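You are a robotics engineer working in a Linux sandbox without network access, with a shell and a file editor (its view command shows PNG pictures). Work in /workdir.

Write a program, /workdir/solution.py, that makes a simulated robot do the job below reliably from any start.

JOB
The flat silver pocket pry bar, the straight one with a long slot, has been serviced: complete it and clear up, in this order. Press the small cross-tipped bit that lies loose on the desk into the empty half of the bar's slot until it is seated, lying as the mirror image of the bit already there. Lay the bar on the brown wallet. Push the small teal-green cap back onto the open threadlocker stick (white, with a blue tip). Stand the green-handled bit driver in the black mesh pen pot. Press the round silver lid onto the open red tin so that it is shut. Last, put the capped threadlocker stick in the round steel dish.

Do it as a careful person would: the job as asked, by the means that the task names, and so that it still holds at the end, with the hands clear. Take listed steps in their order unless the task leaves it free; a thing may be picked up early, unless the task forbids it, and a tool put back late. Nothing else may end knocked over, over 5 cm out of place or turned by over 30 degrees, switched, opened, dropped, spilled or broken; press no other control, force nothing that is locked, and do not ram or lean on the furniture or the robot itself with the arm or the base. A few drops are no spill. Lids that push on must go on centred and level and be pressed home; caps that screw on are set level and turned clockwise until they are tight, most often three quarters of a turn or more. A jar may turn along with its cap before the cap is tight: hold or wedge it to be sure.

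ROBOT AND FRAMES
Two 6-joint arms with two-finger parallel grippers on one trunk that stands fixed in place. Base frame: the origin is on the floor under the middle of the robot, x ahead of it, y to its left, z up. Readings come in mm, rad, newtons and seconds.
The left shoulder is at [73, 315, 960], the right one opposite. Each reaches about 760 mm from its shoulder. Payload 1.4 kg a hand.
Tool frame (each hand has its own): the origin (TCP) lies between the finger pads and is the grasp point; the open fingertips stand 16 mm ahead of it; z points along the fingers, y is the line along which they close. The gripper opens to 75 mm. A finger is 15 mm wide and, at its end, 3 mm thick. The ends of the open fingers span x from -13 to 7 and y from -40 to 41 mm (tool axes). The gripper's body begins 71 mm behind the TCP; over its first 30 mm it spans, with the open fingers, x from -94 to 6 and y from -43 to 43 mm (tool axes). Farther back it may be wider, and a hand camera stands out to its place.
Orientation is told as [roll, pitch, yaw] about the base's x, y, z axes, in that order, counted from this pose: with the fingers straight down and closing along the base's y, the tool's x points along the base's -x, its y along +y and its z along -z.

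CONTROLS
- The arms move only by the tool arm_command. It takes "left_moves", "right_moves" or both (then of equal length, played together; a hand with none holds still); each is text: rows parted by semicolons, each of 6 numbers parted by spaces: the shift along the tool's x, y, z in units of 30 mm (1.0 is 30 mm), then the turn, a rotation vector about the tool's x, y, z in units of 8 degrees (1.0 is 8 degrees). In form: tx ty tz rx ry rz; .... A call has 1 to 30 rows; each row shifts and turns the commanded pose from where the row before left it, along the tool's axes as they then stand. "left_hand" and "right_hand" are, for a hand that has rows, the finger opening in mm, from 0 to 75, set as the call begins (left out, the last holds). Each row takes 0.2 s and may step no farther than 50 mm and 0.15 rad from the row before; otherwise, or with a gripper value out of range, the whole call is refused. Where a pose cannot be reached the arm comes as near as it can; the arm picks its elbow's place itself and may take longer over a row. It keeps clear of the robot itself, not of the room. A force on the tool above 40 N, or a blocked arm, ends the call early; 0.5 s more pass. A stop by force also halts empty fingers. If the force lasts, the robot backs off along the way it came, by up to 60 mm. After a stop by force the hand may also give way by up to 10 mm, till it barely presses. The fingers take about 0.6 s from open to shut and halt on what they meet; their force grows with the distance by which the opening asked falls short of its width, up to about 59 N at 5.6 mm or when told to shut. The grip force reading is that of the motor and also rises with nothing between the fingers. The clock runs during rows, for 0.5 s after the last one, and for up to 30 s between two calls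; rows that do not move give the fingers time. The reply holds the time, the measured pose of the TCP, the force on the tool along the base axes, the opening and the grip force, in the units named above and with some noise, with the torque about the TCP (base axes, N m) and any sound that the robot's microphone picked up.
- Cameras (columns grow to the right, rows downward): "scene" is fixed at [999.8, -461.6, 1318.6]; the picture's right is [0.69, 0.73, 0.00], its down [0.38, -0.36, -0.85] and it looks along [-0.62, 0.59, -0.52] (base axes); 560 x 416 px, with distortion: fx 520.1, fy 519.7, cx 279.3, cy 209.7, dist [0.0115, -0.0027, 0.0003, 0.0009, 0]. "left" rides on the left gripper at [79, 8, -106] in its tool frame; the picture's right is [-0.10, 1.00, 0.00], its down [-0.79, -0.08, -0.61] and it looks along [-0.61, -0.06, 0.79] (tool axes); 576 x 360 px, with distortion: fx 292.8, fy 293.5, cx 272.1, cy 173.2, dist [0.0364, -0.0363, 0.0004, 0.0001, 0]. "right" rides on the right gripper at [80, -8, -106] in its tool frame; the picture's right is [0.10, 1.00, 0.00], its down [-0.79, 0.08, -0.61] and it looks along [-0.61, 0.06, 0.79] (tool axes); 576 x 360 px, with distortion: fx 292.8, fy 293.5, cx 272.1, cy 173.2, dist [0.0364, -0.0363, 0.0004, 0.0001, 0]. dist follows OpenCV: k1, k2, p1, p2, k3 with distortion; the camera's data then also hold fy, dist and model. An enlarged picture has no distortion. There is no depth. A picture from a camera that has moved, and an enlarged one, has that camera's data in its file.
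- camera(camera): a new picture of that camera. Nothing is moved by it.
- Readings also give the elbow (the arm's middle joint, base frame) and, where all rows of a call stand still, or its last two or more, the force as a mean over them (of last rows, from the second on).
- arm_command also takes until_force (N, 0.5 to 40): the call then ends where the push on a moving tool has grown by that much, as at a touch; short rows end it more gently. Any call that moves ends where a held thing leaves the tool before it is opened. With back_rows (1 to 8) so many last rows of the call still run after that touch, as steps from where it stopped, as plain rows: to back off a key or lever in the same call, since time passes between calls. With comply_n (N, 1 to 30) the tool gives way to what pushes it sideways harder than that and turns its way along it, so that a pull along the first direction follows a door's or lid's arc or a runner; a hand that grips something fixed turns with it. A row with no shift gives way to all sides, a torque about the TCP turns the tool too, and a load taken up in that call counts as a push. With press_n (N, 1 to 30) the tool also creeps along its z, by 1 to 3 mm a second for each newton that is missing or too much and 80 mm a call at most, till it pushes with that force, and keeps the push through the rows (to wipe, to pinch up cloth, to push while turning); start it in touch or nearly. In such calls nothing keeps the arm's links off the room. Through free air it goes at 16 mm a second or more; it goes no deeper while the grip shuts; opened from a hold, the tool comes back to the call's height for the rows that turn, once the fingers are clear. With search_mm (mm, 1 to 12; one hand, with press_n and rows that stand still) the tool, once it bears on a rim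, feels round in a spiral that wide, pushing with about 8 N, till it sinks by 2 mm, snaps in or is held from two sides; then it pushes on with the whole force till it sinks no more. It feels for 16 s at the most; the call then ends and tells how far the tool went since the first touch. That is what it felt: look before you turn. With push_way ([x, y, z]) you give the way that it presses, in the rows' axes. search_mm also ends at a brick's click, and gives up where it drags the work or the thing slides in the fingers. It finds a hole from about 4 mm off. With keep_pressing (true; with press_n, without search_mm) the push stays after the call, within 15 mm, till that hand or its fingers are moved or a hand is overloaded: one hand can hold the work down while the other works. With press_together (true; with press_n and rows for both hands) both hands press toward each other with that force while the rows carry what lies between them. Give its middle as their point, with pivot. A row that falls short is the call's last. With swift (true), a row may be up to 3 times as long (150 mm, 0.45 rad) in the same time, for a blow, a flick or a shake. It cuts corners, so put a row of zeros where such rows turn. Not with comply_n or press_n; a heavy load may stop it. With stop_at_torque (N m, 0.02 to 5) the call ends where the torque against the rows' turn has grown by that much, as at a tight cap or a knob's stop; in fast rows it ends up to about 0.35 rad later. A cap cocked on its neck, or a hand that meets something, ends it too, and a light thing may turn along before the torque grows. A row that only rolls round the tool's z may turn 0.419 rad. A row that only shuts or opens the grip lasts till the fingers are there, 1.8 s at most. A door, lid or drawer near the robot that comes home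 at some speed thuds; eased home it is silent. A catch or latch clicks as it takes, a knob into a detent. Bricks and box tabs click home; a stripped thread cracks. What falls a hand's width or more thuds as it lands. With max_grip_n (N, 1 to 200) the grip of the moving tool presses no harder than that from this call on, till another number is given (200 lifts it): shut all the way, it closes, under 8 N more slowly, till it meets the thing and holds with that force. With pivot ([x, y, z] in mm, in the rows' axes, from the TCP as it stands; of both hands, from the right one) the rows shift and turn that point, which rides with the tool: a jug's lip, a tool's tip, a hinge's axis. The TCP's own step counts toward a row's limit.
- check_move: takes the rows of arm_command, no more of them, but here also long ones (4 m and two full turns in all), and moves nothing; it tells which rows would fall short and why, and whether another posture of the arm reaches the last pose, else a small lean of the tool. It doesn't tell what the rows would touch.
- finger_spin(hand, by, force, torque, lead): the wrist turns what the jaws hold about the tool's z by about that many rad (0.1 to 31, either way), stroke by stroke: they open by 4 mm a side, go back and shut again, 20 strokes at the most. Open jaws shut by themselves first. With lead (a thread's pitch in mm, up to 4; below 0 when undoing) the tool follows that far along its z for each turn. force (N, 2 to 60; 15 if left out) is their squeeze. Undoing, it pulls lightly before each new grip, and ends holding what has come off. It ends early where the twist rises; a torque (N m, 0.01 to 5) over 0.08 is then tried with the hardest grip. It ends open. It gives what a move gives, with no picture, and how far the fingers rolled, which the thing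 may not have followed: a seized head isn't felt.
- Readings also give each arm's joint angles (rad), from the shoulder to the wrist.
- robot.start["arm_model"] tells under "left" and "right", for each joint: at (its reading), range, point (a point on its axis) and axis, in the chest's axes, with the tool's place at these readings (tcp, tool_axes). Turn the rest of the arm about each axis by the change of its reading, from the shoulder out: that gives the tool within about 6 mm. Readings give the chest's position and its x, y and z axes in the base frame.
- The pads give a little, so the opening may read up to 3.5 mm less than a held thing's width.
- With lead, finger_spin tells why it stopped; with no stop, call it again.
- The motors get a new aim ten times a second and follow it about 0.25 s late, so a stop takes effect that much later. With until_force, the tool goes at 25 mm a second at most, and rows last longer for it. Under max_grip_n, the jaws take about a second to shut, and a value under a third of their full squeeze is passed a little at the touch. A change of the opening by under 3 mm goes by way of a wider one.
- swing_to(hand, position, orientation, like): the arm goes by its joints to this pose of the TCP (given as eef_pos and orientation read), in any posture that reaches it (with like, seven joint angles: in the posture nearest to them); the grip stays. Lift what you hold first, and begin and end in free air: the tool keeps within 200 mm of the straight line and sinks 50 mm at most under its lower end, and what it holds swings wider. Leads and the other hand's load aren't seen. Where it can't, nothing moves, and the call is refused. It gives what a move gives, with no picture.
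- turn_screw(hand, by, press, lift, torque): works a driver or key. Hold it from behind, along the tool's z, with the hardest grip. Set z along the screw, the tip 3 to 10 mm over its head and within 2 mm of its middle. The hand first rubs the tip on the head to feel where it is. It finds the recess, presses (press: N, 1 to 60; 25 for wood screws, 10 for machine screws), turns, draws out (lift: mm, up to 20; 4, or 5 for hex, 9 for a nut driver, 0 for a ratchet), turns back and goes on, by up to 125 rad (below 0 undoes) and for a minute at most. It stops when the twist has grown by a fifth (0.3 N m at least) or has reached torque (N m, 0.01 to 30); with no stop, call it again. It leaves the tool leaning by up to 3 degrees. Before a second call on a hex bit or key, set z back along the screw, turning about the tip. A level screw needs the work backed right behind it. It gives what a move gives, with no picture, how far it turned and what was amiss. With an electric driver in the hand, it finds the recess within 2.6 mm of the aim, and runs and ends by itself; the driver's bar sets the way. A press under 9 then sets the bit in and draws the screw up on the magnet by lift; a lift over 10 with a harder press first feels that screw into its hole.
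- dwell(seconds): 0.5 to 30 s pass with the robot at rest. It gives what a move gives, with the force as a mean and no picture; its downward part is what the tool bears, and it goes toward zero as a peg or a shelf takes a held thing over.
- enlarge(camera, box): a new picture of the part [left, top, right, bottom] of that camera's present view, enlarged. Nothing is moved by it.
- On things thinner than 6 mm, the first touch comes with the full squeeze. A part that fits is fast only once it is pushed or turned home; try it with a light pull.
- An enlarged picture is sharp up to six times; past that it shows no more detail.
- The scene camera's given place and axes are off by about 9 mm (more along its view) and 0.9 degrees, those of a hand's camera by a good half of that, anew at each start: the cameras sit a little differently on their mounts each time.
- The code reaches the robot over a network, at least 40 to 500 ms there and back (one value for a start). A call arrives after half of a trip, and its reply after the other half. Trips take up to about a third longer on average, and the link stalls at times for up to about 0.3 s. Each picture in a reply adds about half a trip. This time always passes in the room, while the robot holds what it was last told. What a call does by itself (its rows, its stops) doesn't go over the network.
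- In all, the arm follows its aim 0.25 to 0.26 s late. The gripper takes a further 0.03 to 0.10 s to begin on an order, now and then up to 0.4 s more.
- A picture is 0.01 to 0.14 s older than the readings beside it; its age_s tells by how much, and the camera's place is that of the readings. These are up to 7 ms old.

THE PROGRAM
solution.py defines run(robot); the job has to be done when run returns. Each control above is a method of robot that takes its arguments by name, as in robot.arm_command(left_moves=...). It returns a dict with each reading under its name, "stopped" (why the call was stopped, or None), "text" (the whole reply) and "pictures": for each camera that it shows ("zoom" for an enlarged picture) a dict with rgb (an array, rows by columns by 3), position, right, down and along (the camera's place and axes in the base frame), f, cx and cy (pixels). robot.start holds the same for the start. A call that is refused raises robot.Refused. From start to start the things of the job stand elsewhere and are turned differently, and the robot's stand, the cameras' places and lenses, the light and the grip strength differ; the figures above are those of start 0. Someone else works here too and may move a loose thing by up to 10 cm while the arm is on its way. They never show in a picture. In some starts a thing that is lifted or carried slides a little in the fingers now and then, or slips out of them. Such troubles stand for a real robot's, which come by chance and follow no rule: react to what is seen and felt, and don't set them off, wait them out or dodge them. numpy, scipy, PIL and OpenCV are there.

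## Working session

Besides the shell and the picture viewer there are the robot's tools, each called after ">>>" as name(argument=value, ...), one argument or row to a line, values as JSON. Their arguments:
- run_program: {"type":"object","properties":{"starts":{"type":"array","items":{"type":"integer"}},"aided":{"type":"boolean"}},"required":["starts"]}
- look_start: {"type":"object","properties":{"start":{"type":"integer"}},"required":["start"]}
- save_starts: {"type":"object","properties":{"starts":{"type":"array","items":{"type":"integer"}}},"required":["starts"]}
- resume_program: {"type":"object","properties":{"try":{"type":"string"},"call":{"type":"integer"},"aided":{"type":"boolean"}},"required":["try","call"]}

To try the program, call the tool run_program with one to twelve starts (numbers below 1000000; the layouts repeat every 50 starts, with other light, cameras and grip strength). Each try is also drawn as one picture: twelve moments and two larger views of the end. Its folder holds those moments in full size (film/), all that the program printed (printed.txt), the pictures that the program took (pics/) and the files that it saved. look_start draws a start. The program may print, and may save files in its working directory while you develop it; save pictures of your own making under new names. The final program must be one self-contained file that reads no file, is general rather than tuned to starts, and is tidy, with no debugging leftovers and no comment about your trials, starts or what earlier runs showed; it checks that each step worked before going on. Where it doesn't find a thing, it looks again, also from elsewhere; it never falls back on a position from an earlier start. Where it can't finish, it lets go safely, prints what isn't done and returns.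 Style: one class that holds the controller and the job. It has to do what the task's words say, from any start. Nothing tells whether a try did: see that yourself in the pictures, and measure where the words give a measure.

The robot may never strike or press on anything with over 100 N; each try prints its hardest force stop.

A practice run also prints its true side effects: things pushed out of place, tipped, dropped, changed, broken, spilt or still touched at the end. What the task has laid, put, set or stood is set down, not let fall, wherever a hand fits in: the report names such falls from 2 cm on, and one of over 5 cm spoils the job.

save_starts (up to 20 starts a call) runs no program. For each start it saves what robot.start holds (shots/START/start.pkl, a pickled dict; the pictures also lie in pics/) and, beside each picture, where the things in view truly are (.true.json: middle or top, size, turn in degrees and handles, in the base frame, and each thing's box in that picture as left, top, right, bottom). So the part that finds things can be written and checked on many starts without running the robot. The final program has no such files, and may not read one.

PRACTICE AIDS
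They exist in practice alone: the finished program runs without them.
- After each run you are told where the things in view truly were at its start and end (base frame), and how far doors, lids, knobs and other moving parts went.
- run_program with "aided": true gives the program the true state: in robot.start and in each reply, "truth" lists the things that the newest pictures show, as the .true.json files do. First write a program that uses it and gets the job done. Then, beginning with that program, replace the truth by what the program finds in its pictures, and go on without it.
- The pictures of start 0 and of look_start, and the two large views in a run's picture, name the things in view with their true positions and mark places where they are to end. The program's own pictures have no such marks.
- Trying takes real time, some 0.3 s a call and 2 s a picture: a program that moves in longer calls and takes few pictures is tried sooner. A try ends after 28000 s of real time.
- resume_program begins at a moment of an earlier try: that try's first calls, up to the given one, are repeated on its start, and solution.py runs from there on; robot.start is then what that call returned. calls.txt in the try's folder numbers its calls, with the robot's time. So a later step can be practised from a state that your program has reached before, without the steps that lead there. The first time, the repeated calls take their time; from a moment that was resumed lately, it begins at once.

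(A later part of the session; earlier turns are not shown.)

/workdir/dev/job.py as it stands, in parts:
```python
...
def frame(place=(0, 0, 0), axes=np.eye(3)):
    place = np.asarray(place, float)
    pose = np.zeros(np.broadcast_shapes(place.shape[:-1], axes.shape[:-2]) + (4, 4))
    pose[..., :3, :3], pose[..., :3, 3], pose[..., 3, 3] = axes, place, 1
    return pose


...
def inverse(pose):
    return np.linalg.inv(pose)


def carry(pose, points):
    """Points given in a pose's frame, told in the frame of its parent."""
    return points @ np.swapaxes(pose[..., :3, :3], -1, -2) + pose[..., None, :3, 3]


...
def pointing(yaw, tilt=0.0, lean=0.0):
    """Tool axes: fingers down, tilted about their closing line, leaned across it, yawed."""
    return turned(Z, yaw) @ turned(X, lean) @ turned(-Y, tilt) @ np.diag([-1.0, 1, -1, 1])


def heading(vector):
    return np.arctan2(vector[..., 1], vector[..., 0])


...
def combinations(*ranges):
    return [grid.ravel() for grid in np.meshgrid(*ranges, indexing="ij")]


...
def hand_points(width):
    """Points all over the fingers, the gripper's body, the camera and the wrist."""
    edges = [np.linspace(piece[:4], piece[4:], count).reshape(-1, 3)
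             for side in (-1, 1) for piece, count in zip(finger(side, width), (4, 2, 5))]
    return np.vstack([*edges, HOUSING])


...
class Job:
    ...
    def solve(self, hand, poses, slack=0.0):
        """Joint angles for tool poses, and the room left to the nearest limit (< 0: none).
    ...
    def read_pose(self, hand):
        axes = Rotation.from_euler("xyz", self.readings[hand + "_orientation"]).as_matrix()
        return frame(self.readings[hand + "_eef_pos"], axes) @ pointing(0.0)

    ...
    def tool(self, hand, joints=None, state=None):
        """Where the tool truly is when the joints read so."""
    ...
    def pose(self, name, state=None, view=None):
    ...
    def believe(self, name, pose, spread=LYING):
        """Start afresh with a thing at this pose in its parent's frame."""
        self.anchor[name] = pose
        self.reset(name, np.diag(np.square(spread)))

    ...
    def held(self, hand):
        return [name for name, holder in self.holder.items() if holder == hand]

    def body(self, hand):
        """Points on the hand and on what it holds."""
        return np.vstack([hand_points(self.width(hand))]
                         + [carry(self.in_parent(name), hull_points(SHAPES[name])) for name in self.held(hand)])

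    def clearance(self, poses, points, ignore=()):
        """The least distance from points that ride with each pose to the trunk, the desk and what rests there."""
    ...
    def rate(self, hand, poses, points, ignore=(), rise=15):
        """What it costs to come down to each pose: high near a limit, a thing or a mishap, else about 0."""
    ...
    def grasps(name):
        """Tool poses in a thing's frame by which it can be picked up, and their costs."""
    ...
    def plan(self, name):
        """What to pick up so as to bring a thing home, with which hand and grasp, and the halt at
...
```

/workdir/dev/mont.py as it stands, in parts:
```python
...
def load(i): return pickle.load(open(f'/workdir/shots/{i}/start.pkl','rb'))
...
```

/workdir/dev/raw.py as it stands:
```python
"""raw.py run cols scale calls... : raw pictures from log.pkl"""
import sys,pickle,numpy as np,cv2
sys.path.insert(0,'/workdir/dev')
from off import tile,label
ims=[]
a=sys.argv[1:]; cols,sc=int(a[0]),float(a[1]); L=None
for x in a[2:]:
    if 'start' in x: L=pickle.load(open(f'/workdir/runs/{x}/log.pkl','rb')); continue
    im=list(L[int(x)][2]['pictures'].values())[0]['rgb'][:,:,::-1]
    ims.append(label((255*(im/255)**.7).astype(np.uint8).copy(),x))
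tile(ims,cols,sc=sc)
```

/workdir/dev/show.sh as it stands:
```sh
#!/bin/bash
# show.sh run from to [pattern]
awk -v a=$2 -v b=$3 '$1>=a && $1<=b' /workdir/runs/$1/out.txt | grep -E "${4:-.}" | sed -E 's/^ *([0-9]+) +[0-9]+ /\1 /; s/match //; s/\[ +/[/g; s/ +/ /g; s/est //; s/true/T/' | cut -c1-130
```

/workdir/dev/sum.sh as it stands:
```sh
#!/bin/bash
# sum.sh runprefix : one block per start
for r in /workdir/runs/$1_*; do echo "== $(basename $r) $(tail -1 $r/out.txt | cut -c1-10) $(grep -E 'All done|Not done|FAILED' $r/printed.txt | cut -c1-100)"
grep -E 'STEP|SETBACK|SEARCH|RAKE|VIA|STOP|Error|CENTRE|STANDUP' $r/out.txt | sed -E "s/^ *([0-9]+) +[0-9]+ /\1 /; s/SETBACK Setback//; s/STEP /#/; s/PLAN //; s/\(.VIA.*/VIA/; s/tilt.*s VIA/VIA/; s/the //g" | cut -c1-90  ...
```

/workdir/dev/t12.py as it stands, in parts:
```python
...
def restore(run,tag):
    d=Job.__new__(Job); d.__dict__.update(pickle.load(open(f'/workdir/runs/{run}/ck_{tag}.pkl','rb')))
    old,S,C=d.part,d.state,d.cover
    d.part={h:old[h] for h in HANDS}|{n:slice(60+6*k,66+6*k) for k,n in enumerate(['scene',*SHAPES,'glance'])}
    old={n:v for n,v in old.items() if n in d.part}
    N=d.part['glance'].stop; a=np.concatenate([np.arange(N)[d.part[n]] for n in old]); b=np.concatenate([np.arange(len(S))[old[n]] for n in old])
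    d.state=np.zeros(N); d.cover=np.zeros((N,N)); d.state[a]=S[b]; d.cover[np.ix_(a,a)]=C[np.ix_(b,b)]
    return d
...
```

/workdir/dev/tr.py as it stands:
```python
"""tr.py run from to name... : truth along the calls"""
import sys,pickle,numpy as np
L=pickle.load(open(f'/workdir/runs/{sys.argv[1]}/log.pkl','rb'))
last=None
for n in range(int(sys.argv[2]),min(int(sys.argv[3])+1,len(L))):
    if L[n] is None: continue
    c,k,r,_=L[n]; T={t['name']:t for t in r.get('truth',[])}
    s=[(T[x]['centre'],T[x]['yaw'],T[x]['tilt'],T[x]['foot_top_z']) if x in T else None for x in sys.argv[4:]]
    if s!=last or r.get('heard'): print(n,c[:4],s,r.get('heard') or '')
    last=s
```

>>> run_program(
  starts=[50,53,55,58,62,64,69,72,73,80,86],
  aided=true,
)

```text
start 50: the program ran to its end; ended at 548 s after 346 calls; force stops 0; side effects: none; picture: runs/040_start50/film.png
truly, at the start (base frame, mm): pocket pry bar middle [530.0, 460.0, 764.0], turned -47.0 degrees; wallet middle [559.0, 301.0, 769.0], turned 126.0 degrees; threadlocker stick middle [561.0, -23.0, 794.0], turned -52.0 degrees; magnetic bit handle middle [425.0, -75.0, 771.0], turned 25.0 degrees; pen pot middle [684.0, -133.0, 809.0], turned -46.0 degrees; lever-lid tin middle [384.0, 211.0, 789.0], turned -51.0 degrees; steel parts dish middle [691.0, 145.0, 781.0], turned 147.0 degrees; vernier calliper middle [124.0, 693.0, 763.0], turned -45.0 degrees; calliper slide middle [99.0, 734.0, 764.0], slid to -0.0 (shut 0.0, open 100.0); pry bar cover plate middle [522.0, 468.0, 768.0], turned -47.0 degrees; flat bit middle [523.0, 468.0, 766.0], turned -47.0 degrees; polishing cloth middle [353.0, 892.0, 761.0]; bunch of keys middle [629.0, 615.0, 763.0], turned -15.0 degrees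; kitchen scale middle [109.0, 964.0, 769.0], turned -43.0 degrees; tin lid middle [276.0, 177.0, 764.0], turned -45.0 degrees; threadlocker cap middle [622.0, 56.0, 772.0], turned -45.0 degrees
truly, at the end (base frame, mm): pocket pry bar middle [562.0, 303.0, 782.0], turned -54.0 degrees; wallet middle [559.0, 300.0, 769.0], turned 126.0 degrees; threadlocker stick middle [693.0, 144.0, 808.0], turned -25.0 degrees; magnetic bit handle middle [683.0, -133.0, 825.0], turned -54.0 degrees; pen pot middle [684.0, -133.0, 809.0], turned -46.0 degrees; lever-lid tin middle [384.0, 211.0, 789.0], turned -51.0 degrees; steel parts dish middle [691.0, 145.0, 781.0], turned 147.0 degrees; pry bar cover plate middle [555.0, 312.0, 786.0], turned -54.0 degrees; flat bit middle [555.0, 312.0, 784.0], turned -54.0 degrees; tin lid middle [384.0, 211.0, 817.0], turned 77.0 degrees; bunch of keys middle [629.0, 615.0, 763.0], turned -15.0 degrees; cross bit middle [574.0, 285.0, 783.0], turned -54.0 degrees; vernier calliper middle [124.0, 693.0, 763.0], turned -45.0 degrees; calliper slide middle [99.0, 734.0, 764.0], slid to -0.0 (shut 0.0, open 100.0); coin middle [686.0, 693.0, 761.0], turned -45.0 degrees; coin middle [707.0, 658.0, 761.0], turned -45.0 degrees
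truly, parts that move: calliper slide slides from 0 (shut) to 100 (open) mm: -0 at the start, -0 to -0 on the way, -0 at the end
All done.

start 53: the program ran to its end; ended at 402 s after 290 calls; force stops 0; side effects: none; picture: runs/040_start53/film.png
truly, at the start (base frame, mm): pocket pry bar middle [482.0, 340.0, 764.0], turned -47.0 degrees; wallet middle [536.0, 168.0, 769.0], turned -133.0 degrees; threadlocker stick middle [562.0, -121.0, 794.0], turned -33.0 degrees; magnetic bit handle middle [466.0, -68.0, 771.0], turned -24.0 degrees; pen pot middle [718.0, -148.0, 809.0], turned -175.0 degrees; lever-lid tin middle [357.0, 12.0, 789.0], turned -128.0 degrees; steel parts dish middle [664.0, 42.0, 781.0], turned 165.0 degrees; pry bar cover plate middle [473.0, 349.0, 768.0], turned -47.0 degrees; flat bit middle [474.0, 348.0, 766.0], turned -47.0 degrees; socket-end screw middle [440.0, 385.0, 767.0], turned -47.0 degrees; cross bit middle [411.0, 213.0, 763.0], turned -45.0 degrees; tip-end screw middle [515.0, 304.0, 767.0], turned -47.0 degrees; tin lid middle [346.0, 177.0, 764.0], turned -45.0 degrees; threadlocker cap middle [573.0, -63.0, 772.0], turned -45.0 degrees; vernier calliper middle [76.0, 574.0, 763.0], turned -45.0 degrees
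truly, at the end (base frame, mm): pocket pry bar middle [534.0, 168.0, 782.0], turned -118.0 degrees; wallet middle [536.0, 168.0, 769.0], turned -133.0 degrees; threadlocker stick middle [665.0, 43.0, 808.0], turned -25.0 degrees; magnetic bit handle middle [715.0, -147.0, 825.0], turned 1.0 degrees; pen pot middle [718.0, -148.0, 809.0], turned -175.0 degrees; lever-lid tin middle [357.0, 12.0, 789.0], turned -128.0 degrees; steel parts dish middle [664.0, 42.0, 781.0], turned 165.0 degrees; vernier calliper middle [76.0, 574.0, 763.0], turned -45.0 degrees; calliper slide middle [51.0, 616.0, 764.0], slid to -0.0 (shut 0.0, open 100.0); pry bar cover plate middle [540.0, 178.0, 786.0], turned -118.0 degrees; flat bit middle [539.0, 177.0, 784.0], turned -118.0 degrees; cross bit middle [524.0, 147.0, 785.0], turned -118.0 degrees
truly, parts that move: calliper slide slides from 0 (shut) to 100 (open) mm: -0 at the start, -0 to -0 on the way, -0 at the end
All done.

start 55: the program ran to its end; ended at 700 s after 377 calls; force stops 0; side effects: none; picture: runs/040_start55/film.png
truly, at the start (base frame, mm): pocket pry bar middle [412.0, 341.0, 764.0], turned -47.0 degrees; wallet middle [491.0, 156.0, 769.0], turned 43.0 degrees; threadlocker stick middle [431.0, -137.0, 794.0], turned -91.0 degrees; magnetic bit handle middle [370.0, -69.0, 771.0], turned 139.0 degrees; pen pot middle [606.0, -231.0, 809.0], turned -53.0 degrees; lever-lid tin middle [309.0, 84.0, 789.0], turned 139.0 degrees; steel parts dish middle [591.0, 24.0, 781.0], turned 42.0 degrees; tip-end screw middle [445.0, 305.0, 767.0], turned -47.0 degrees; pry bar cover plate middle [403.0, 350.0, 768.0], turned -47.0 degrees; flat bit middle [404.0, 349.0, 766.0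], turned -47.0 degrees; notch screw middle [387.0, 368.0, 767.0], turned -47.0 degrees; socket-end screw middle [370.0, 386.0, 767.0], turned -47.0 degrees; cross bit middle [341.0, 214.0, 763.0], turned -45.0 degrees; tin lid middle [276.0, 177.0, 764.0], turned -45.0 degrees; threadlocker cap middle [503.0, -62.0, 772.0], turned -45.0 degrees; wristwatch middle [743.0, 474.0, 765.0], turned -48.0 degrees
truly, at the end (base frame, mm): pocket pry bar middle [490.0, 154.0, 782.0], turned 43.0 degrees; wallet middle [491.0, 155.0, 769.0], turned 43.0 degrees; threadlocker stick middle [594.0, 27.0, 808.0], turned 21.0 degrees; magnetic bit handle middle [616.0, -230.0, 825.0], turned 172.0 degrees; pen pot middle [606.0, -231.0, 809.0], turned -53.0 degrees; lever-lid tin middle [309.0, 84.0, 789.0], turned 139.0 degrees; steel parts dish middle [591.0, 24.0, 781.0], turned 42.0 degrees; bunch of keys middle [629.0, 615.0, 763.0], turned -15.0 degrees; cross bit middle [506.0, 169.0, 784.0], turned 43.0 degrees; vernier calliper middle [6.0, 574.0, 763.0], turned -45.0 degrees; flat bit middle [482.0, 147.0, 784.0], turned 43.0 degrees; pry bar cover plate middle [481.0, 146.0, 786.0], turned 43.0 degrees; notch screw middle [463.0, 130.0, 785.0], turned 43.0 degrees; calliper slide middle [-19.0, 616.0, 764.0], slid to -0.0 (shut 0.0, open 100.0); tin lid middle [309.0, 84.0, 817.0], turned -30.0 degrees; wristwatch middle [743.0, 474.0, 765.0], turned -48.0 degrees
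truly, parts that move: calliper slide slides from 0 (shut) to 100 (open) mm: -0 at the start, -0 to -0 on the way, -0 at the end
the cap caught on the stick's tip
the right arm does not settle
the capped stick is not where it was
All done.

start 58: the program ran to its end; ended at 419 s after 277 calls; force stops 0; side effects: none; picture: runs/040_start58/film.png
truly, at the start (base frame, mm): pocket pry bar middle [494.0, 282.0, 764.0], turned -47.0 degrees; wallet middle [535.0, 121.0, 769.0], turned 139.0 degrees; threadlocker stick middle [429.0, 7.0, 794.0], turned 7.0 degrees; magnetic bit handle middle [516.0, -202.0, 771.0], turned 71.0 degrees; pen pot middle [786.0, -260.0, 809.0], turned 79.0 degrees; lever-lid tin middle [325.0, -13.0, 789.0], turned 88.0 degrees; steel parts dish middle [721.0, 40.0, 781.0], turned -108.0 degrees; socket-end screw middle [453.0, 327.0, 767.0], turned -47.0 degrees; notch screw middle [470.0, 309.0, 767.0], turned -47.0 degrees; pry bar cover plate middle [486.0, 291.0, 768.0], turned -47.0 degrees; flat bit middle [487.0, 290.0, 766.0], turned -47.0 degrees; tip-end screw middle [527.0, 246.0, 767.0], turned -47.0 degrees; cross bit middle [423.0, 154.0, 763.0], turned -45.0 degrees; tin lid middle [346.0, 106.0, 764.0], turned -45.0 degrees; threadlocker cap middle [585.0, -122.0, 772.0], turned -45.0 degrees; bunch of keys middle [700.0, 544.0, 763.0], turned -15.0 degrees
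truly, at the end (base frame, mm): pocket pry bar middle [535.0, 120.0, 782.0], turned -42.0 degrees; wallet middle [535.0, 121.0, 769.0], turned 139.0 degrees; threadlocker stick middle [431.0, 10.0, 794.0], turned 7.0 degrees; magnetic bit handle middle [535.0, -153.0, 771.0], turned 77.0 degrees; pen pot middle [786.0, -260.0, 809.0], turned 79.0 degrees; lever-lid tin middle [325.0, -13.0, 789.0], turned 88.0 degrees; steel parts dish middle [721.0, 40.0, 781.0], turned -108.0 degrees; vernier calliper middle [88.0, 515.0, 763.0], turned -45.0 degrees; polishing cloth middle [424.0, 821.0, 761.0]; bunch of keys middle [700.0, 544.0, 763.0], turned -15.0 degrees; tin lid middle [346.0, 106.0, 764.0], turned -45.0 degrees; pry bar cover plate middle [526.0, 128.0, 786.0], turned -42.0 degrees; flat bit middle [527.0, 127.0, 784.0], turned -42.0 degrees; kitchen scale middle [73.0, 787.0, 769.0], turned -43.0 degrees
the cap caught on the stick's tip
the driver is not where it was
a place on the desk is out of sight
the driver is not where it was
a place on the desk is out of sight
a place on the desk is out of sight
a place on the desk is out of sight
a place on the desk is out of sight
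a place on the desk is out of sight
a place on the desk is out of sight
a place on the desk is out of sight
a place on the desk is out of sight
a place on the desk is out of sight
Not done: stand the driver in the pot; shut the tin; put the stick in the dish

start 62: the program ran to its end; ended at 487 s after 297 calls; force stops 0; side effects: none; picture: runs/040_start62/film.png
truly, at the start (base frame, mm): pocket pry bar middle [514.0, 373.0, 764.0], turned -47.0 degrees; wallet middle [670.0, 312.0, 769.0], turned -39.0 degrees; threadlocker stick middle [520.0, -7.0, 794.0], turned 162.0 degrees; magnetic bit handle middle [458.0, -91.0, 771.0], turned 59.0 degrees; pen pot middle [738.0, -210.0, 809.0], turned -145.0 degrees; lever-lid tin middle [484.0, 93.0, 789.0], turned -35.0 degrees; steel parts dish middle [670.0, 57.0, 781.0], turned -48.0 degrees; vernier calliper middle [109.0, 606.0, 763.0], turned -45.0 degrees; calliper slide middle [84.0, 648.0, 764.0], slid to -0.0 (shut 0.0, open 100.0); pry bar cover plate middle [506.0, 381.0, 768.0], turned -47.0 degrees; flat bit middle [507.0, 381.0, 766.0], turned -47.0 degrees; polishing cloth middle [388.0, 857.0, 761.0]; threadlocker cap middle [606.0, -30.0, 772.0], turned -45.0 degrees; cross bit middle [443.0, 245.0, 763.0], turned -45.0 degrees; kitchen scale middle [93.0, 878.0, 769.0], turned -43.0 degrees; bunch of keys middle [665.0, 580.0, 763.0], turned -15.0 degrees
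truly, at the end (base frame, mm): pocket pry bar middle [668.0, 311.0, 782.0], turned -9.0 degrees; wallet middle [670.0, 312.0, 769.0], turned -39.0 degrees; threadlocker stick middle [672.0, 58.0, 808.0], turned 157.0 degrees; magnetic bit handle middle [738.0, -210.0, 820.0], turned -160.0 degrees; pen pot middle [738.0, -210.0, 809.0], turned -145.0 degrees; lever-lid tin middle [482.0, 93.0, 789.0], turned -35.0 degrees; steel parts dish middle [670.0, 57.0, 781.0], turned -48.0 degrees; vernier calliper middle [109.0, 606.0, 763.0], turned -45.0 degrees; calliper slide middle [84.0, 648.0, 764.0], slid to -0.0 (shut 0.0, open 100.0); pry bar cover plate middle [656.0, 313.0, 786.0], turned -9.0 degrees; flat bit middle [657.0, 313.0, 784.0], turned -9.0 degrees; polishing cloth middle [388.0, 857.0, 761.0]; cross bit middle [689.0, 308.0, 784.0], turned -9.0 degrees; tin lid middle [482.0, 93.0, 817.0], turned 59.0 degrees
truly, parts that move: calliper slide slides from 0 (shut) to 100 (open) mm: -0 at the start, -0 to -0 on the way, -0 at the end
All done.

start 64: the program ran to its end; ended at 488 s after 323 calls; force stops 0; side effects: none; picture: runs/040_start64/film.png
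truly, at the start (base frame, mm): pocket pry bar middle [486.0, 345.0, 764.0], turned -47.0 degrees; wallet middle [565.0, 199.0, 769.0], turned -104.0 degrees; threadlocker stick middle [389.0, -8.0, 794.0], turned 57.0 degrees; magnetic bit handle middle [494.0, -40.0, 771.0], turned -163.0 degrees; pen pot middle [665.0, -252.0, 809.0], turned 6.0 degrees; lever-lid tin middle [401.0, 97.0, 789.0], turned 28.0 degrees; steel parts dish middle [639.0, 47.0, 781.0], turned 41.0 degrees; cross bit middle [416.0, 218.0, 763.0], turned -45.0 degrees; pry bar cover plate middle [478.0, 354.0, 768.0], turned -47.0 degrees; flat bit middle [479.0, 353.0, 766.0], turned -47.0 degrees; socket-end screw middle [445.0, 390.0, 767.0], turned -47.0 degrees; tip-end screw middle [520.0, 309.0, 767.0], turned -47.0 degrees; tin lid middle [276.0, 106.0, 764.0], turned -45.0 degrees; threadlocker cap middle [578.0, -58.0, 772.0], turned -45.0 degrees; wristwatch middle [743.0, 403.0, 765.0], turned -48.0 degrees; vernier calliper middle [81.0, 579.0, 763.0], turned -45.0 degrees
truly, at the end (base frame, mm): pocket pry bar middle [562.0, 200.0, 782.0], turned 75.0 degrees; wallet middle [565.0, 199.0, 769.0], turned -104.0 degrees; threadlocker stick middle [642.0, 47.0, 808.0], turned 62.0 degrees; magnetic bit handle middle [662.0, -254.0, 825.0], turned -130.0 degrees; pen pot middle [665.0, -252.0, 809.0], turned 6.0 degrees; lever-lid tin middle [401.0, 97.0, 789.0], turned 28.0 degrees; steel parts dish middle [639.0, 47.0, 781.0], turned 41.0 degrees; vernier calliper middle [81.0, 579.0, 763.0], turned -45.0 degrees; calliper slide middle [56.0, 621.0, 764.0], slid to -0.0 (shut 0.0, open 100.0); cross bit middle [568.0, 221.0, 783.0], turned 75.0 degrees; polishing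 cloth middle [353.0, 821.0, 761.0]; flat bit middle [560.0, 189.0, 784.0], turned 75.0 degrees; pry bar cover plate middle [559.0, 188.0, 786.0], turned 75.0 degrees; notch screw middle [552.0, 165.0, 785.0], turned 75.0 degrees; tin lid middle [401.0, 97.0, 817.0], turned -83.0 degrees; socket-end screw middle [547.0, 140.0, 785.0], turned 75.0 degrees
truly, parts that move: calliper slide slides from 0 (shut) to 100 (open) mm: -0 at the start, -0 to -0 on the way, -0 at the end
All done.

start 69: the program ran to its end; ended at 428 s after 294 calls; force stops 0; side effects: none; picture: runs/040_start69/film.png
truly, at the start (base frame, mm): pocket pry bar middle [475.0, 263.0, 764.0], turned -47.0 degrees; wallet middle [564.0, 122.0, 769.0], turned -123.0 degrees; threadlocker stick middle [466.0, -158.0, 794.0], turned 11.0 degrees; magnetic bit handle middle [396.0, -59.0, 771.0], turned -106.0 degrees; pen pot middle [646.0, -206.0, 809.0], turned 135.0 degrees; lever-lid tin middle [284.0, 24.0, 789.0], turned -60.0 degrees; steel parts dish middle [732.0, 23.0, 781.0], turned 171.0 degrees; socket-end screw middle [434.0, 308.0, 767.0], turned -47.0 degrees; notch screw middle [451.0, 290.0, 767.0], turned -47.0 degrees; pry bar cover plate middle [467.0, 272.0, 768.0], turned -47.0 degrees; flat bit middle [468.0, 271.0, 766.0], turned -47.0 degrees; tip-end screw middle [508.0, 227.0, 767.0], turned -47.0 degrees; cross bit middle [404.0, 136.0, 763.0], turned -45.0 degrees; tin lid middle [346.0, 106.0, 764.0], turned -45.0 degrees; threadlocker cap middle [567.0, -140.0, 772.0], turned -45.0 degrees; bunch of keys middle [700.0, 544.0, 763.0], turned -15.0 degrees
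truly, at the end (base frame, mm): pocket pry bar middle [563.0, 120.0, 782.0], turned 28.0 degrees; wallet middle [564.0, 122.0, 769.0], turned -123.0 degrees; threadlocker stick middle [702.0, 20.0, 808.0], turned 24.0 degrees; magnetic bit handle middle [647.0, -204.0, 820.0], turned 172.0 degrees; pen pot middle [647.0, -206.0, 809.0], turned 135.0 degrees; lever-lid tin middle [284.0, 24.0, 789.0], turned -59.0 degrees; steel parts dish middle [732.0, 23.0, 781.0], turned 171.0 degrees; vernier calliper middle [70.0, 497.0, 763.0], turned -45.0 degrees; polishing cloth middle [424.0, 821.0, 761.0]; bunch of keys middle [700.0, 544.0, 763.0], turned -15.0 degrees; pry bar cover plate middle [553.0, 115.0, 786.0], turned 28.0 degrees; flat bit middle [554.0, 115.0, 784.0], turned 28.0 degrees; cross bit middle [583.0, 131.0, 784.0], turned 28.0 degrees; kitchen scale middle [54.0, 769.0, 769.0], turned -43.0 degrees
All done.

start 72: the program ran to its end; ended at 360 s after 255 calls; force stops 0; side effects: none; picture: runs/040_start72/film.png
truly, at the start (base frame, mm): pocket pry bar middle [577.0, 200.0, 764.0], turned -92.0 degrees; wallet middle [548.0, 35.0, 769.0], turned -150.0 degrees; threadlocker stick middle [385.0, -100.0, 794.0], turned -60.0 degrees; magnetic bit handle middle [262.0, -79.0, 771.0], turned -87.0 degrees; pen pot middle [408.0, -259.0, 809.0], turned -122.0 degrees; lever-lid tin middle [258.0, 94.0, 789.0], turned 0.0 degrees; steel parts dish middle [602.0, -157.0, 781.0], turned -112.0 degrees; tin lid middle [370.0, 180.0, 764.0], turned -90.0 degrees; cross bit middle [436.0, 160.0, 763.0], turned -90.0 degrees; threadlocker cap middle [356.0, -150.0, 772.0], turned -90.0 degrees; left cross screw middle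 [576.0, -364.0, 777.0], turned -84.0 degrees; notch screw middle [579.0, 236.0, 767.0], turned -92.0 degrees; pry bar cover plate middle [577.0, 212.0, 768.0], turned -92.0 degrees; flat bit middle [577.0, 211.0, 766.0], turned -92.0 degrees; screw test block middle [580.0, -400.0, 770.0], turned -84.0 degrees; marker pen middle [640.0, -500.0, 769.0], turned 2.0 degrees
truly, at the end (base frame, mm): pocket pry bar middle [545.0, 35.0, 782.0], turned 0.0 degrees; wallet middle [548.0, 35.0, 769.0], turned -150.0 degrees; threadlocker stick middle [602.0, -155.0, 808.0], turned -96.0 degrees; magnetic bit handle middle [410.0, -259.0, 819.0], turned -126.0 degrees; pen pot middle [409.0, -258.0, 809.0], turned -122.0 degrees; lever-lid tin middle [258.0, 94.0, 789.0], turned 0.0 degrees; steel parts dish middle [602.0, -157.0, 781.0], turned -112.0 degrees; vernier calliper middle [454.0, 652.0, 763.0], turned -90.0 degrees; right slotted screw middle [584.0, -436.0, 777.0], turned -84.0 degrees; left slotted screw middle [581.0, -412.0, 777.0], turned -84.0 degrees; right cross screw middle [579.0, -388.0, 777.0], turned -84.0 degrees; screw test block middle [580.0, -400.0, 770.0], turned -84.0 degrees; left cross screw middle [576.0, -364.0, 777.0], turned -84.0 degrees; pencil middle [630.0, -535.0, 764.0], turned -4.0 degrees; marker pen middle [640.0, -500.0, 769.0], turned 2.0 degrees; tin lid middle [258.0, 94.0, 817.0], turned -47.0 degrees
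truly, parts that move: calliper slide slides from 0 (shut) to 100 (open) mm: -0 at the start, -0 to -0 on the way, -0 at the end
All done.

start 73: the program ran to its end; ended at 468 s after 324 calls; force stops 0; side effects: none; picture: runs/040_start73/film.png
truly, at the start (base frame, mm): pocket pry bar middle [458.0, 387.0, 764.0], turned -47.0 degrees; wallet middle [465.0, 220.0, 769.0], turned -141.0 degrees; threadlocker stick middle [460.0, 49.0, 794.0], turned -153.0 degrees; magnetic bit handle middle [533.0, -103.0, 771.0], turned -135.0 degrees; pen pot middle [607.0, -154.0, 809.0], turned -107.0 degrees; lever-lid tin middle [356.0, 93.0, 789.0], turned -30.0 degrees; steel parts dish middle [668.0, 105.0, 781.0], turned 55.0 degrees; cross bit middle [387.0, 260.0, 763.0], turned -45.0 degrees; tip-end screw middle [491.0, 352.0, 767.0], turned -47.0 degrees; pry bar cover plate middle [450.0, 396.0, 768.0], turned -47.0 degrees; flat bit middle [451.0, 396.0, 766.0], turned -47.0 degrees; notch screw middle [434.0, 415.0, 767.0], turned -47.0 degrees; socket-end screw middle [417.0, 432.0, 767.0], turned -47.0 degrees; tin lid middle [240.0, 141.0, 764.0], turned -45.0 degrees; threadlocker cap middle [550.0, -16.0, 772.0], turned -45.0 degrees; wristwatch middle [707.0, 438.0, 765.0], turned -48.0 degrees
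truly, at the end (base frame, mm): pocket pry bar middle [460.0, 220.0, 782.0], turned 39.0 degrees; wallet middle [465.0, 220.0, 769.0], turned -141.0 degrees; threadlocker stick middle [668.0, 106.0, 808.0], turned -111.0 degrees; magnetic bit handle middle [604.0, -149.0, 825.0], turned -6.0 degrees; pen pot middle [607.0, -154.0, 809.0], turned -107.0 degrees; lever-lid tin middle [356.0, 93.0, 789.0], turned -30.0 degrees; steel parts dish middle [668.0, 105.0, 781.0], turned 55.0 degrees; bunch of keys middle [594.0, 580.0, 763.0], turned -15.0 degrees; cross bit middle [477.0, 235.0, 783.0], turned 39.0 degrees; pry bar cover plate middle [451.0, 213.0, 786.0], turned 39.0 degrees; flat bit middle [451.0, 213.0, 784.0], turned 39.0 degrees; vernier calliper middle [53.0, 621.0, 763.0], turned -45.0 degrees; coin middle [651.0, 658.0, 761.0], turned -45.0 degrees; coin middle [672.0, 622.0, 761.0], turned -45.0 degrees; polishing cloth middle [318.0, 857.0, 761.0]; wristwatch middle [707.0, 438.0, 765.0], turned -48.0 degrees
the driver was not caught
All done.

start 80: the program ran to its end; ended at 565 s after 304 calls; force stops 0; side effects: none; picture: runs/040_start80/film.png
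truly, at the start (base frame, mm): pocket pry bar middle [498.0, 286.0, 764.0], turned -47.0 degrees; wallet middle [563.0, 129.0, 769.0], turned -45.0 degrees; threadlocker stick middle [542.0, -48.0, 794.0], turned -151.0 degrees; magnetic bit handle middle [461.0, -124.0, 771.0], turned 58.0 degrees; pen pot middle [680.0, -325.0, 809.0], turned -27.0 degrees; lever-lid tin middle [373.0, -28.0, 789.0], turned -15.0 degrees; steel parts dish middle [725.0, 13.0, 781.0], turned -177.0 degrees; socket-end screw middle [456.0, 331.0, 767.0], turned -47.0 degrees; notch screw middle [474.0, 313.0, 767.0], turned -47.0 degrees; pry bar cover plate middle [490.0, 294.0, 768.0], turned -47.0 degrees; flat bit middle [490.0, 294.0, 766.0], turned -47.0 degrees; tip-end screw middle [531.0, 250.0, 767.0], turned -47.0 degrees; cross bit middle [427.0, 158.0, 763.0], turned -45.0 degrees; tin lid middle [346.0, 106.0, 764.0], turned -45.0 degrees; threadlocker cap middle [590.0, -117.0, 772.0], turned -45.0 degrees; vernier calliper middle [92.0, 519.0, 763.0], turned -45.0 degrees
truly, at the end (base frame, mm): pocket pry bar middle [561.0, 129.0, 782.0], turned -30.0 degrees; wallet middle [563.0, 129.0, 769.0], turned -45.0 degrees; threadlocker stick middle [692.0, 10.0, 808.0], turned -132.0 degrees; magnetic bit handle middle [680.0, -322.0, 825.0], turned 151.0 degrees; pen pot middle [680.0, -325.0, 809.0], turned -27.0 degrees; lever-lid tin middle [373.0, -28.0, 789.0], turned -15.0 degrees; steel parts dish middle [725.0, 13.0, 781.0], turned -177.0 degrees; vernier calliper middle [92.0, 519.0, 763.0], turned -45.0 degrees; polishing cloth middle [424.0, 821.0, 761.0]; bunch of keys middle [700.0, 544.0, 763.0], turned -15.0 degrees; pry bar cover plate middle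 [551.0, 135.0, 786.0], turned -30.0 degrees; kitchen scale middle [77.0, 791.0, 769.0], turned -43.0 degrees; flat bit middle [551.0, 135.0, 784.0], turned -30.0 degrees
All done.

start 86: the program ran to its end; ended at 425 s after 277 calls; force stops 0; side effects: none; picture: runs/040_start86/film.png
truly, at the start (base frame, mm): pocket pry bar middle [524.0, 383.0, 764.0], turned -47.0 degrees; wallet middle [624.0, 252.0, 769.0], turned 25.0 degrees; threadlocker stick middle [496.0, -102.0, 794.0], turned 28.0 degrees; magnetic bit handle middle [392.0, -106.0, 771.0], turned -54.0 degrees; pen pot middle [642.0, -191.0, 809.0], turned 101.0 degrees; lever-lid tin middle [430.0, 59.0, 789.0], turned 66.0 degrees; steel parts dish middle [680.0, 87.0, 781.0], turned 37.0 degrees; vernier calliper middle [118.0, 615.0, 763.0], turned -45.0 degrees; calliper slide middle [93.0, 657.0, 764.0], slid to -0.0 (shut 0.0, open 100.0); polishing cloth middle [353.0, 821.0, 761.0]; pry bar cover plate middle [516.0, 391.0, 768.0], turned -47.0 degrees; flat bit middle [517.0, 391.0, 766.0], turned -47.0 degrees; bunch of keys middle [629.0, 544.0, 763.0], turned -15.0 degrees; cross bit middle [453.0, 255.0, 763.0], turned -45.0 degrees; threadlocker cap middle [615.0, -21.0, 772.0], turned -45.0 degrees; kitchen scale middle [103.0, 887.0, 769.0], turned -43.0 degrees
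truly, at the end (base frame, mm): pocket pry bar middle [621.0, 253.0, 782.0], turned 9.0 degrees; wallet middle [624.0, 252.0, 769.0], turned 25.0 degrees; threadlocker stick middle [679.0, 87.0, 808.0], turned 38.0 degrees; magnetic bit handle middle [640.0, -192.0, 825.0], turned 6.0 degrees; pen pot middle [642.0, -191.0, 809.0], turned 101.0 degrees; lever-lid tin middle [429.0, 59.0, 789.0], turned 66.0 degrees; steel parts dish middle [680.0, 87.0, 781.0], turned 37.0 degrees; bunch of keys middle [629.0, 544.0, 763.0], turned -15.0 degrees; vernier calliper middle [118.0, 615.0, 763.0], turned -45.0 degrees; calliper slide middle [93.0, 657.0, 764.0], slid to -0.0 (shut 0.0, open 100.0); polishing cloth middle [353.0, 821.0, 761.0]; pry bar cover plate middle [609.0, 251.0, 786.0], turned 9.0 degrees; flat bit middle [610.0, 251.0, 784.0], turned 9.0 degrees; cross bit middle [642.0, 256.0, 783.0], turned 9.0 degrees
truly, parts that move: calliper slide slides from 0 (shut) to 100 (open) mm: -0 at the start, -0 to -0 on the way, -0 at the end
the driver is not where it was
All done.
```

```bash
cd /workdir; dev/sum.sh 040 | cut -c1-420; awk '/STEP stand_driver/{f=1} f' runs/040_start58/out.txt | sed -E 's/^ *([0-9]+) +[0-9]+ /\1 /; s/match //; s/\[ +/[/g; s/ +/ /g; s/est //; s/true/T/' | cut -c1-140 | head -40
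```

```text
== 040_start50 345   548  All done.
0 #find_all;33 #seat_bit;79 #lay_bar;105 #cap_stick;196 #stand_driver;196 driver right VIA;252 #shut_tin;298 #put_stick;
== 040_start53 289   402  All done.
0 #find_all;33 #seat_bit;84 #lay_bar;106 #cap_stick;149 #stand_driver;149 driver right VIA;204 #shut_tin;256 #put_stick;
== 040_start55 376   698  All done.
0 #find_all;33 #seat_bit;68 #lay_bar;92 #cap_stick;135 ("cap caught on stick's tip");171 #stand_driver;210 ('right arm does not settle');247 #shut_tin;314 #put_stick;319 ('capped stick is not where it was');321 SEARCH capped stick ;328 STANDUP fallen capped stick [475 -122 770] -55 90;
== 040_start58 275   413  Not done: stand the driver in the pot; shut the tin; put the stick in the dish
0 #find_all;33 #seat_bit;74 #lay_bar;96 #cap_stick;139 ("cap caught on stick's tip");194 #stand_driver;197 ('driver is not where it was');199 SEARCH driver ;216 ('a place on desk is out of sight');218 STOP clock: 318.8;229 ('driver is not where it was');231 SEARCH driver ;247 ('a place on desk is out of sight');250 ('a place on desk is out of sight');252 ('a place on desk is out of sight');254 ('a place on desk is ou
== 040_start62 296   486  All done.
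0 #find_all;33 #seat_bit;79 #lay_bar;107 #cap_stick;155 #stand_driver;155 driver right VIA;207 #shut_tin;259 #put_stick;
== 040_start64 322   488  All done.
0 #find_all;33 #seat_bit;83 #lay_bar;111 #cap_stick;179 #stand_driver;179 driver left VIA;237 #shut_tin;293 #put_stick;
== 040_start69 293   428  All done.
0 #find_all;33 #seat_bit;80 #lay_bar;104 #cap_stick;163 #stand_driver;196 #shut_tin;247 #put_stick;
== 040_start72 254   360  All done.
0 #find_all;41 #seat_bit;78 #lay_bar;100 #cap_stick;143 #stand_driver;175 #shut_tin;226 #put_stick;
== 040_start73 323   467  All done.
0 #find_all;34 #seat_bit;87 #lay_bar;109 #cap_stick;153 #stand_driver;168 ('driver was not caught');170 driver right VIA;223 #shut_tin;295 #put_stick;
== 040_start80 303   563  All done.
0 #find_all;35 #seat_bit;83 #lay_bar;109 #cap_stick;166 #stand_driver;166 driver right VIA;220 #shut_tin;273 #put_stick;
== 040_start86 276   424  All done.
0 #find_all;33 #seat_bit;81 #lay_bar;106 #cap_stick;157 #stand_driver;160 ('driver is not where it was');162 SEARCH driver ;200 #shut_tin;251 #put_stick;
194 STEP stand_driver
194 PLAN driver right tilt 20 [-49. 0. 19.] 20.0s 
197 r f622 driver sc0.05 q0.32 sh0.50 su15 [521.3 -195.2 771.3] 73 0 T [493 -129 771] 74 0
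197 r f622 driver sc0.09 q0.28 sh0.44 su13 [524. -190. 771.3] 67 0 T [493 -129 771] 74 0
197 SETBACK Setback('the driver is not where it was')
199 SEARCH driver 
206 r f802 driver sc0.66 q0.70 sh0.75 su6 [489.7 -127.1 771.3] 75 0 T [493 -129 771] 74 0
206 r f802 driver sc0.42 q0.37 sh0.72 su4 [478.3 -130.4 771.3] -101 0 T [493 -129 771] 74 0
206 PLAN driver right tilt 20 [-49. 0. 19.] 15.2s 
209 r f627 driver sc0.72 q0.82 sh0.52 su4 [489.8 -126.1 771.3] 75 0 T [493 -129 771] 74 0
210 settle 1 from [3. 10.7 -30.4] to [1.1 0.1 1.1] b [0.1 -0.1 -0.1]
211 r f540 driver sc0.69 q0.80 sh0.58 su2 [489.7 -126.3 771.3] 75 0 T [493 -129 771] 74 0
212 settle 1 from [1. -0.4 -24.2] to [1.1 -0.3 0.6] b [0.1 -0.1 -0.1]
213 r f490 driver sc0.69 q0.78 sh0.53 su1 [489.7 -126.3 771.3] 75 0 T [493 -129 771] 74 0
214 TAKE driver width 24.8 [39.2 0. 34.4]
216 r f476 driver sc0.65 q0.79 sh0.47 su1 [487.9 -126.4 783.4] 74 1 T [491 -129 783] 73 1
216 SETBACK Setback('a place on the desk is out of sight')
218 STOP clock: 318.8
left_eef_pos: [341.3, 496.7, 958.2]
left_orientation: [-0.003, -0.21, 0.607]
left_wrist_force: [0.2, 0.2, 0.7]
left_torque: [-0.04, 0.03, -0.03]
left_width: 36.5
left_grasp_force: 0.1
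left_joint angles: [-0.611, 0.246, 0.0, 1.62, 1.066, 1.567, -0.003]
left_elbow: [130.3, 348.0, 1217.1]

220 r f483 driver sc0.15 q0.24 sh0.46 su27 [512.7 -127.7 917.4] 75 13 T [530 -157 771] 67 60
220 r f483 driver sc0.24 q0.33 sh0.48 su22 [512.1 -133. 919.9] 73 12 T [530 -157 771] 67 60
222 r f478 driver sc0.12 q0.26 sh0.49 su77 [491.3 -128.2 808.7] 76 2 T [530 -157 771] 67 60
222 r f478 driver sc0.19 q0.29 sh0.44 su125 [495.2 -131.8 817. ] 77 10 T [530 -157 771] 67 60
223 settle 1 from [0.4 -0.3 -29. ] to [0.8 0.3 1. ] b [0.1 -0.1 0.1]
224 [0.9 1.1 0.3] F [-0.3, -0.7, -0.3]
225 [0.3 1.6 -0. ] F [2.9, 0.0, 1.0]
225 descend True
225 RELEASE driver [-296.5 130.2 1. ]
229 r f485 driver sc0.19 q0.32 sh0.65 su14 [503.7 -144.4 771.3] 75 0 T [533 -156 771] 78 60
229 r f485 driver sc0.24 q0.31 sh0.60 su10 [513.4 -129.6 771.3] 67 0 T [533 -156 771] 78 60
229 SETBACK Setback('the driver is not where it was')
231 SEARCH driver 
```

```bash
cd /workdir; dev/show.sh 040_start55 171 247 | cut -c1-110 | head -48; python dev/tr.py 040_start55 165 320 'threadlocker stick' | awk '{k=$0; sub(/^[0-9]+/,"",k); if(k!=p) print; p=k}' | head; echo; dev/show.sh 040_start73 153 171 | cut -c1-110
```

```text
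171 STEP stand_driver
171 PLAN driver right tilt 30 [-50. 0. 19.] 1.8s 
174 r f606 driver sc0.74 q0.69 sh0.54 su1 [366.9 -68.9 771.3] 139 0 T [370 -69 771] 139 0
176 settle 2 from [-14. 11. -28.6] to [-0.2 1.3 2.1] b [0.1 -0.1 0.1]
177 r f537 driver sc0.67 q0.74 sh0.56 su1 [366.8 -68.8 771.3] 139 0 T [370 -69 771] 139 0
178 settle 1 from [-0.1 1.5 2.2] to [0. -0.2 0.5] b [0.1 0. -0.1]
179 r f532 driver sc0.68 q0.71 sh0.57 su3 [366.9 -69. 771.3] 139 0 T [370 -69 771] 139 0
186 settle 7 from [0.3 -0.5 -23.8] to [2.9 -3.7 -18. ] b [2. 1.8 -1.7]
187 r f496 driver sc0.66 q0.75 sh0.60 su4 [367.1 -69.2 771.3] 139 0 T [370 -69 771] 139 0
194 settle 7 from [3.7 -3.9 -18.2] to [3.7 -2.9 -16.6] b [2. 2. -2.]
195 r f501 driver sc0.72 q0.75 sh0.60 su1 [367.2 -69.2 771.3] 139 0 T [370 -69 771] 139 0
202 settle 7 from [3.9 -3.1 -16.7] to [6.5 -2.4 -17. ] b [2. 1.9 -2. ]
203 r f492 driver sc0.69 q0.68 sh0.61 su0 [367.2 -69.3 771.3] 139 0 T [370 -69 771] 139 0
210 settle 7 from [6.5 -2.4 -17.2] to [6.6 -2.6 -16.6] b [2. 2. -2.]
210 SETBACK Setback('the right arm does not settle')
212 PLAN driver right tilt 30 [-50. 0. 19.] 13.0s 
215 r f627 driver sc0.73 q0.73 sh0.57 su4 [366.9 -69. 771.3] 139 0 T [370 -68 771] 140 0
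218 settle 3 from [-9.3 9.7 -31.9] to [-2.4 0.4 1. ] b [0.1 0.6 -0.5]
219 r f546 driver sc0.68 q0.73 sh0.56 su2 [366.9 -69.1 771.3] 139 0 T [370 -68 771] 140 0
221 settle 2 from [-2.3 0.4 1.2] to [-0.4 -0.7 1.3] b [0.1 0.2 -0.2]
222 r f529 driver sc0.68 q0.65 sh0.57 su2 [366.8 -69. 771.3] 139 0 T [370 -68 771] 140 0
222 r f529 driver sc0.68 q0.66 sh0.57 su1 [366.4 -68.7 771.3] 140 0 T [370 -68 771] 140 0
223 settle 1 from [-0.6 -0.5 -23.2] to [1.4 -0.1 -0.1] b [0.1 -0. -0.2]
224 r f497 driver sc0.68 q0.74 sh0.52 su1 [366.8 -69. 771.3] 139 0 T [370 -68 771] 140 0
225 TAKE driver width 24.7 [33. 1.3 41.1]
227 r f483 driver sc0.72 q0.71 sh0.43 su2 [368.5 -68.4 783.9] 138 2 T [372 -68 783] 138 0
230 r f924 pot sc0.81 q0.43 sh1.00 su1 [605.9 -231.2 808.5] -1 0 T [606 -231 809] -53 0
230 r f924 pot sc0.81 q0.43 sh1.00 su1 [606.8 -230.6 808.5] -2 0 T [606 -231 809] -53 0
231 s f2887 pot sc0.68 q0.59 sh1.00 su3 [606. -231.4 808.5] -1 0 T [606 -231 809] -53 0
231 s f2887 pot sc0.69 q0.55 sh1.00 su3 [606.4 -231.5 808.5] 1 0 T [606 -231 809] -53 0
233 r f487 driver sc0.85 q0.81 sh0.43 su0 [601.6 -231.3 930.1] -173 89 T [601 -230 934] 24 92
234 s f2923 pot sc0.66 q0.50 sh0.96 su1 [605.9 -231.4 808.5] -1 0 T [606 -231 809] -53 0
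234 s f2923 pot sc0.69 q0.53 sh0.96 su2 [606.1 -231.8 808.5] -3 0 T [606 -231 809] -53 0
235 s f2920 driver sc0.78 q0.83 sh0.63 su9 [600.7 -231. 932.3] 155 89 T [601 -230 933] 24 92
238 settle 3 from [5.4 -0.3 -101.7] to [0.1 -0.1 2. ] b [-0. 0.1 -0.8]
239 [-2.7 -0.2 -1.1] F [-0.7, -0.4, -0.1]
240 [2.7 0.5 -1.1] F [-4.5, 0.0, 2.0]
240 descend True
240 RELEASE driver [14.5 3.5 64. ]
246 s f2853 pot sc0.64 q0.53 sh1.00 su3 [606.6 -231.8 808.5] -1 0 T [606 -231 809] -53 0
246 s f2853 pot sc0.63 q0.52 sh1.00 su3 [606.9 -232. 808.5] 0 0 T [606 -231 809] -53 0
247 STEP shut_tin
247 PLAN lid right tilt 20 [-1. -3. 19.] 0.3s 
165 arm_ [([432.0, -137.0, 794.0], -91.0, 0, [760.0, 828.0])] 
167 arm_ [([432.0, -137.0, 794.0], -91.0, 0, [760.0, 828.0])] snap
181 arm_ [([433.0, -137.0, 794.0], -91.0, 2, [760.0, 828.0])] 
182 arm_ [([433.0, -136.0, 794.0], -91.0, 2, [759.0, 828.0])] 
183 arm_ [([431.0, -136.0, 794.0], -92.0, 1, [760.0, 828.0])] 
185 arm_ [([430.0, -136.0, 794.0], -92.0, 1, [760.0, 828.0])] 
186 arm_ [([429.0, -135.0, 794.0], -92.0, 1, [760.0, 828.0])] 
188 arm_ [([429.0, -135.0, 794.0], -91.0, 1, [760.0, 828.0])] 
189 arm_ [([429.0, -135.0, 794.0], -91.0, 1, [759.0, 828.0])] 
191 arm_ [([427.0, -135.0, 794.0], -92.0, 1, [760.0, 828.0])] 

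153 STEP stand_driver
153 PLAN driver left tilt 30 [-46. -4. 30.] 9.7s 
158 l f722 driver sc0.76 q0.71 sh0.38 su2 [532.3 -103. 771.3] -135 0 T [533 -103 771] -135 0
161 settle 3 from [11.3 -6.7 -38.1] to [0.3 -0.6 0. ] b [-0.2 -0.1 -0.3]
162 l f623 driver sc0.73 q0.71 sh0.34 su3 [532.1 -103.2 771.3] -135 0 T [533 -103 771] -135 0
165 settle 3 from [-0.1 -1.5 -13.9] to [0.7 -0.8 -1. ] b [-0.3 0.5 -0.4]
166 l f566 driver sc0.68 q0.70 sh0.38 su3 [531.7 -103.1 771.3] -135 0 T [533 -103 771] -135 0
168 SETBACK Setback('the driver was not caught')
170 PLAN driver right tilt 25 [-44. -2. 26.] 9.5s ('VIA', array([478., -58.]), -45)
```

```bash
cd /tmp/w; cat > /workdir/dev/t15.py <<'E'
from t12 import *
j=restore('040_start58','stand_driver'); j.readings['right_width']=24.8; j.arm['right'].opening=0
G,_=j.grasps('driver'); m,h,g,v=j.plan('driver'); j.holder['driver']=h; j.believe('driver',inverse(g),TAKEN)
for hand,arm in j.arm.items():
    target=np.r_[j.pose('pot')[:2,3],DESK]
    gazes = np.array([[-0.45, 0.38, 0.81], [-0.45, -0.38, 0.81]] if j.held(hand) else [[-0.37, 0, 0.93]])
    yaw, tilt, far, gaze = combinations(np.arange(-90, 91, 15) * DEG, np.arange(-20, 61, 5) * DEG,[1, 1.15, 1.3, 1.5,1.75,2], range(len(gazes)))
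    axes = pointing(heading(target - arm.points[0]) + yaw, tilt)[:, :3, :3]
    camera = target - 290 * far[:, None] * (axes @ gazes[gaze, :, None])[..., 0]
    poses = frame(camera - axes @ arm.mount[:3, 3], axes)
    cost = j.rate(hand, poses, j.body(hand), rise=0); low=carry(poses, j.body(hand))[..., 2].min(1)
    ok=np.flatnonzero(np.isfinite(cost)); print(hand,len(ok))
    for k in ok[np.argsort(-low[ok])][:6]: print(round(yaw[k]/DEG),round(tilt[k]/DEG),far[k],gaze[k],round(cost[k],1),round(low[k]))
E
python /workdir/dev/t15.py
```

```text
left 46
-15 40 2.0 0 1.0 988
0 40 2.0 0 0.2 988
15 40 2.0 0 18.3 988
-15 45 2.0 0 0.1 955
0 45 2.0 0 0.1 955
15 45 2.0 0 0.2 955
right 339
45 20 2.0 1 21.4 954
-15 20 2.0 0 1.6 954
15 20 2.0 1 2.1 954
-30 20 2.0 0 0.6 954
30 20 2.0 1 0.7 954
-45 25 2.0 0 0.4 922
```

```bash
cd /tmp/w; cat > /workdir/dev/t16.py <<'E'
from t12 import *
j=restore('040_start55','stand_driver'); L=pickle.load(open('/workdir/runs/040_start55/log.pkl','rb'))
P=j.pose('capped stick'); print(P[:3,3])
for n in (178,180,181,183,186,194,202,210,223):
    j.readings.update(L[n][2]); a=j.arm['right']; a.motors=j.solve('right',j.read_pose('right'))[0]
    T=j.tool('right'); print(n,carry(inverse(T)@P,np.array([0,0,79.6]))[0].round(),(inverse(T)[:3,2]).round(2),j.clearance(T[None],hand_points(46),['driver','desk']).round(),L[n][2]['right_wrist_force'])
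L=pickle.load(open('/workdir/runs/040_start73/log.pkl','rb')); print([(n,L[n][2]['left_width'],[(t['centre'],t['yaw'],t['tilt']) for t in L[n][2].get('truth',[]) if 'handle' in t['name']]) for n in (166,167,168)])
E
python /workdir/dev/t16.py; cd /workdir; python dev/raw.py 3 0.8 040_start55 234 231 187; ls runs/040_start55/film | head -20
```

```text
[ 430.82 -138.98  760.  ]
178 [-21. -11. -55.] [ 0.51  0.   -0.86] [5.] [-1.9, 0.0, -0.7]
180 [-18. -12. -61.] [ 0.51  0.02 -0.86] [3.] [-5.0, -0.4, 8.5]
181 [-17. -13. -60.] [ 0.52  0.02 -0.86] [3.] [-6.4, -2.8, 9.2]
183 [-19. -11. -62.] [ 0.53  0.03 -0.85] [2.] [3.6, -0.1, 10.1]
186 [-21. -10. -64.] [ 0.54  0.02 -0.84] [3.] [4.2, -0.5, 11.7]
194 [-20.  -9. -64.] [ 0.53  0.02 -0.85] [3.] [0.7, 0.2, 14.1]
202 [-20.  -9. -64.] [ 0.54 -0.02 -0.84] [3.] [0.5, -0.4, 11.7]
210 [-20.  -8. -65.] [ 0.53 -0.01 -0.85] [3.] [3.1, -0.1, 12.4]
223 [-10. -10. -76.] [ 0.5  -0.   -0.86] [5.] [0.7, 0.2, 2.0]
00_0s.png
01_28s.png
02_74s.png
03_98s.png
04_138s.png
05_178s.png
06_250s.png
07_313s.png
08_435s.png
09_524s.png
10_678s.png
11_700s.pngTraceback (most recent call last):
  File "/workdir/dev/t16.py", line 7, in <module>
    L=pickle.load(open('/workdir/runs/040_start73/log.pkl','rb')); print([(n,L[n][2]['left_width'],[(t['centre'],t['yaw'],t['tilt']) for t in L[n][2].get('truth',[]) if 'handle' in t['name']]) for n in (166,167,168)])
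                                                                             ~~~~~~~^^^^^^^^^^^^^^
KeyError: 'left_width'
```

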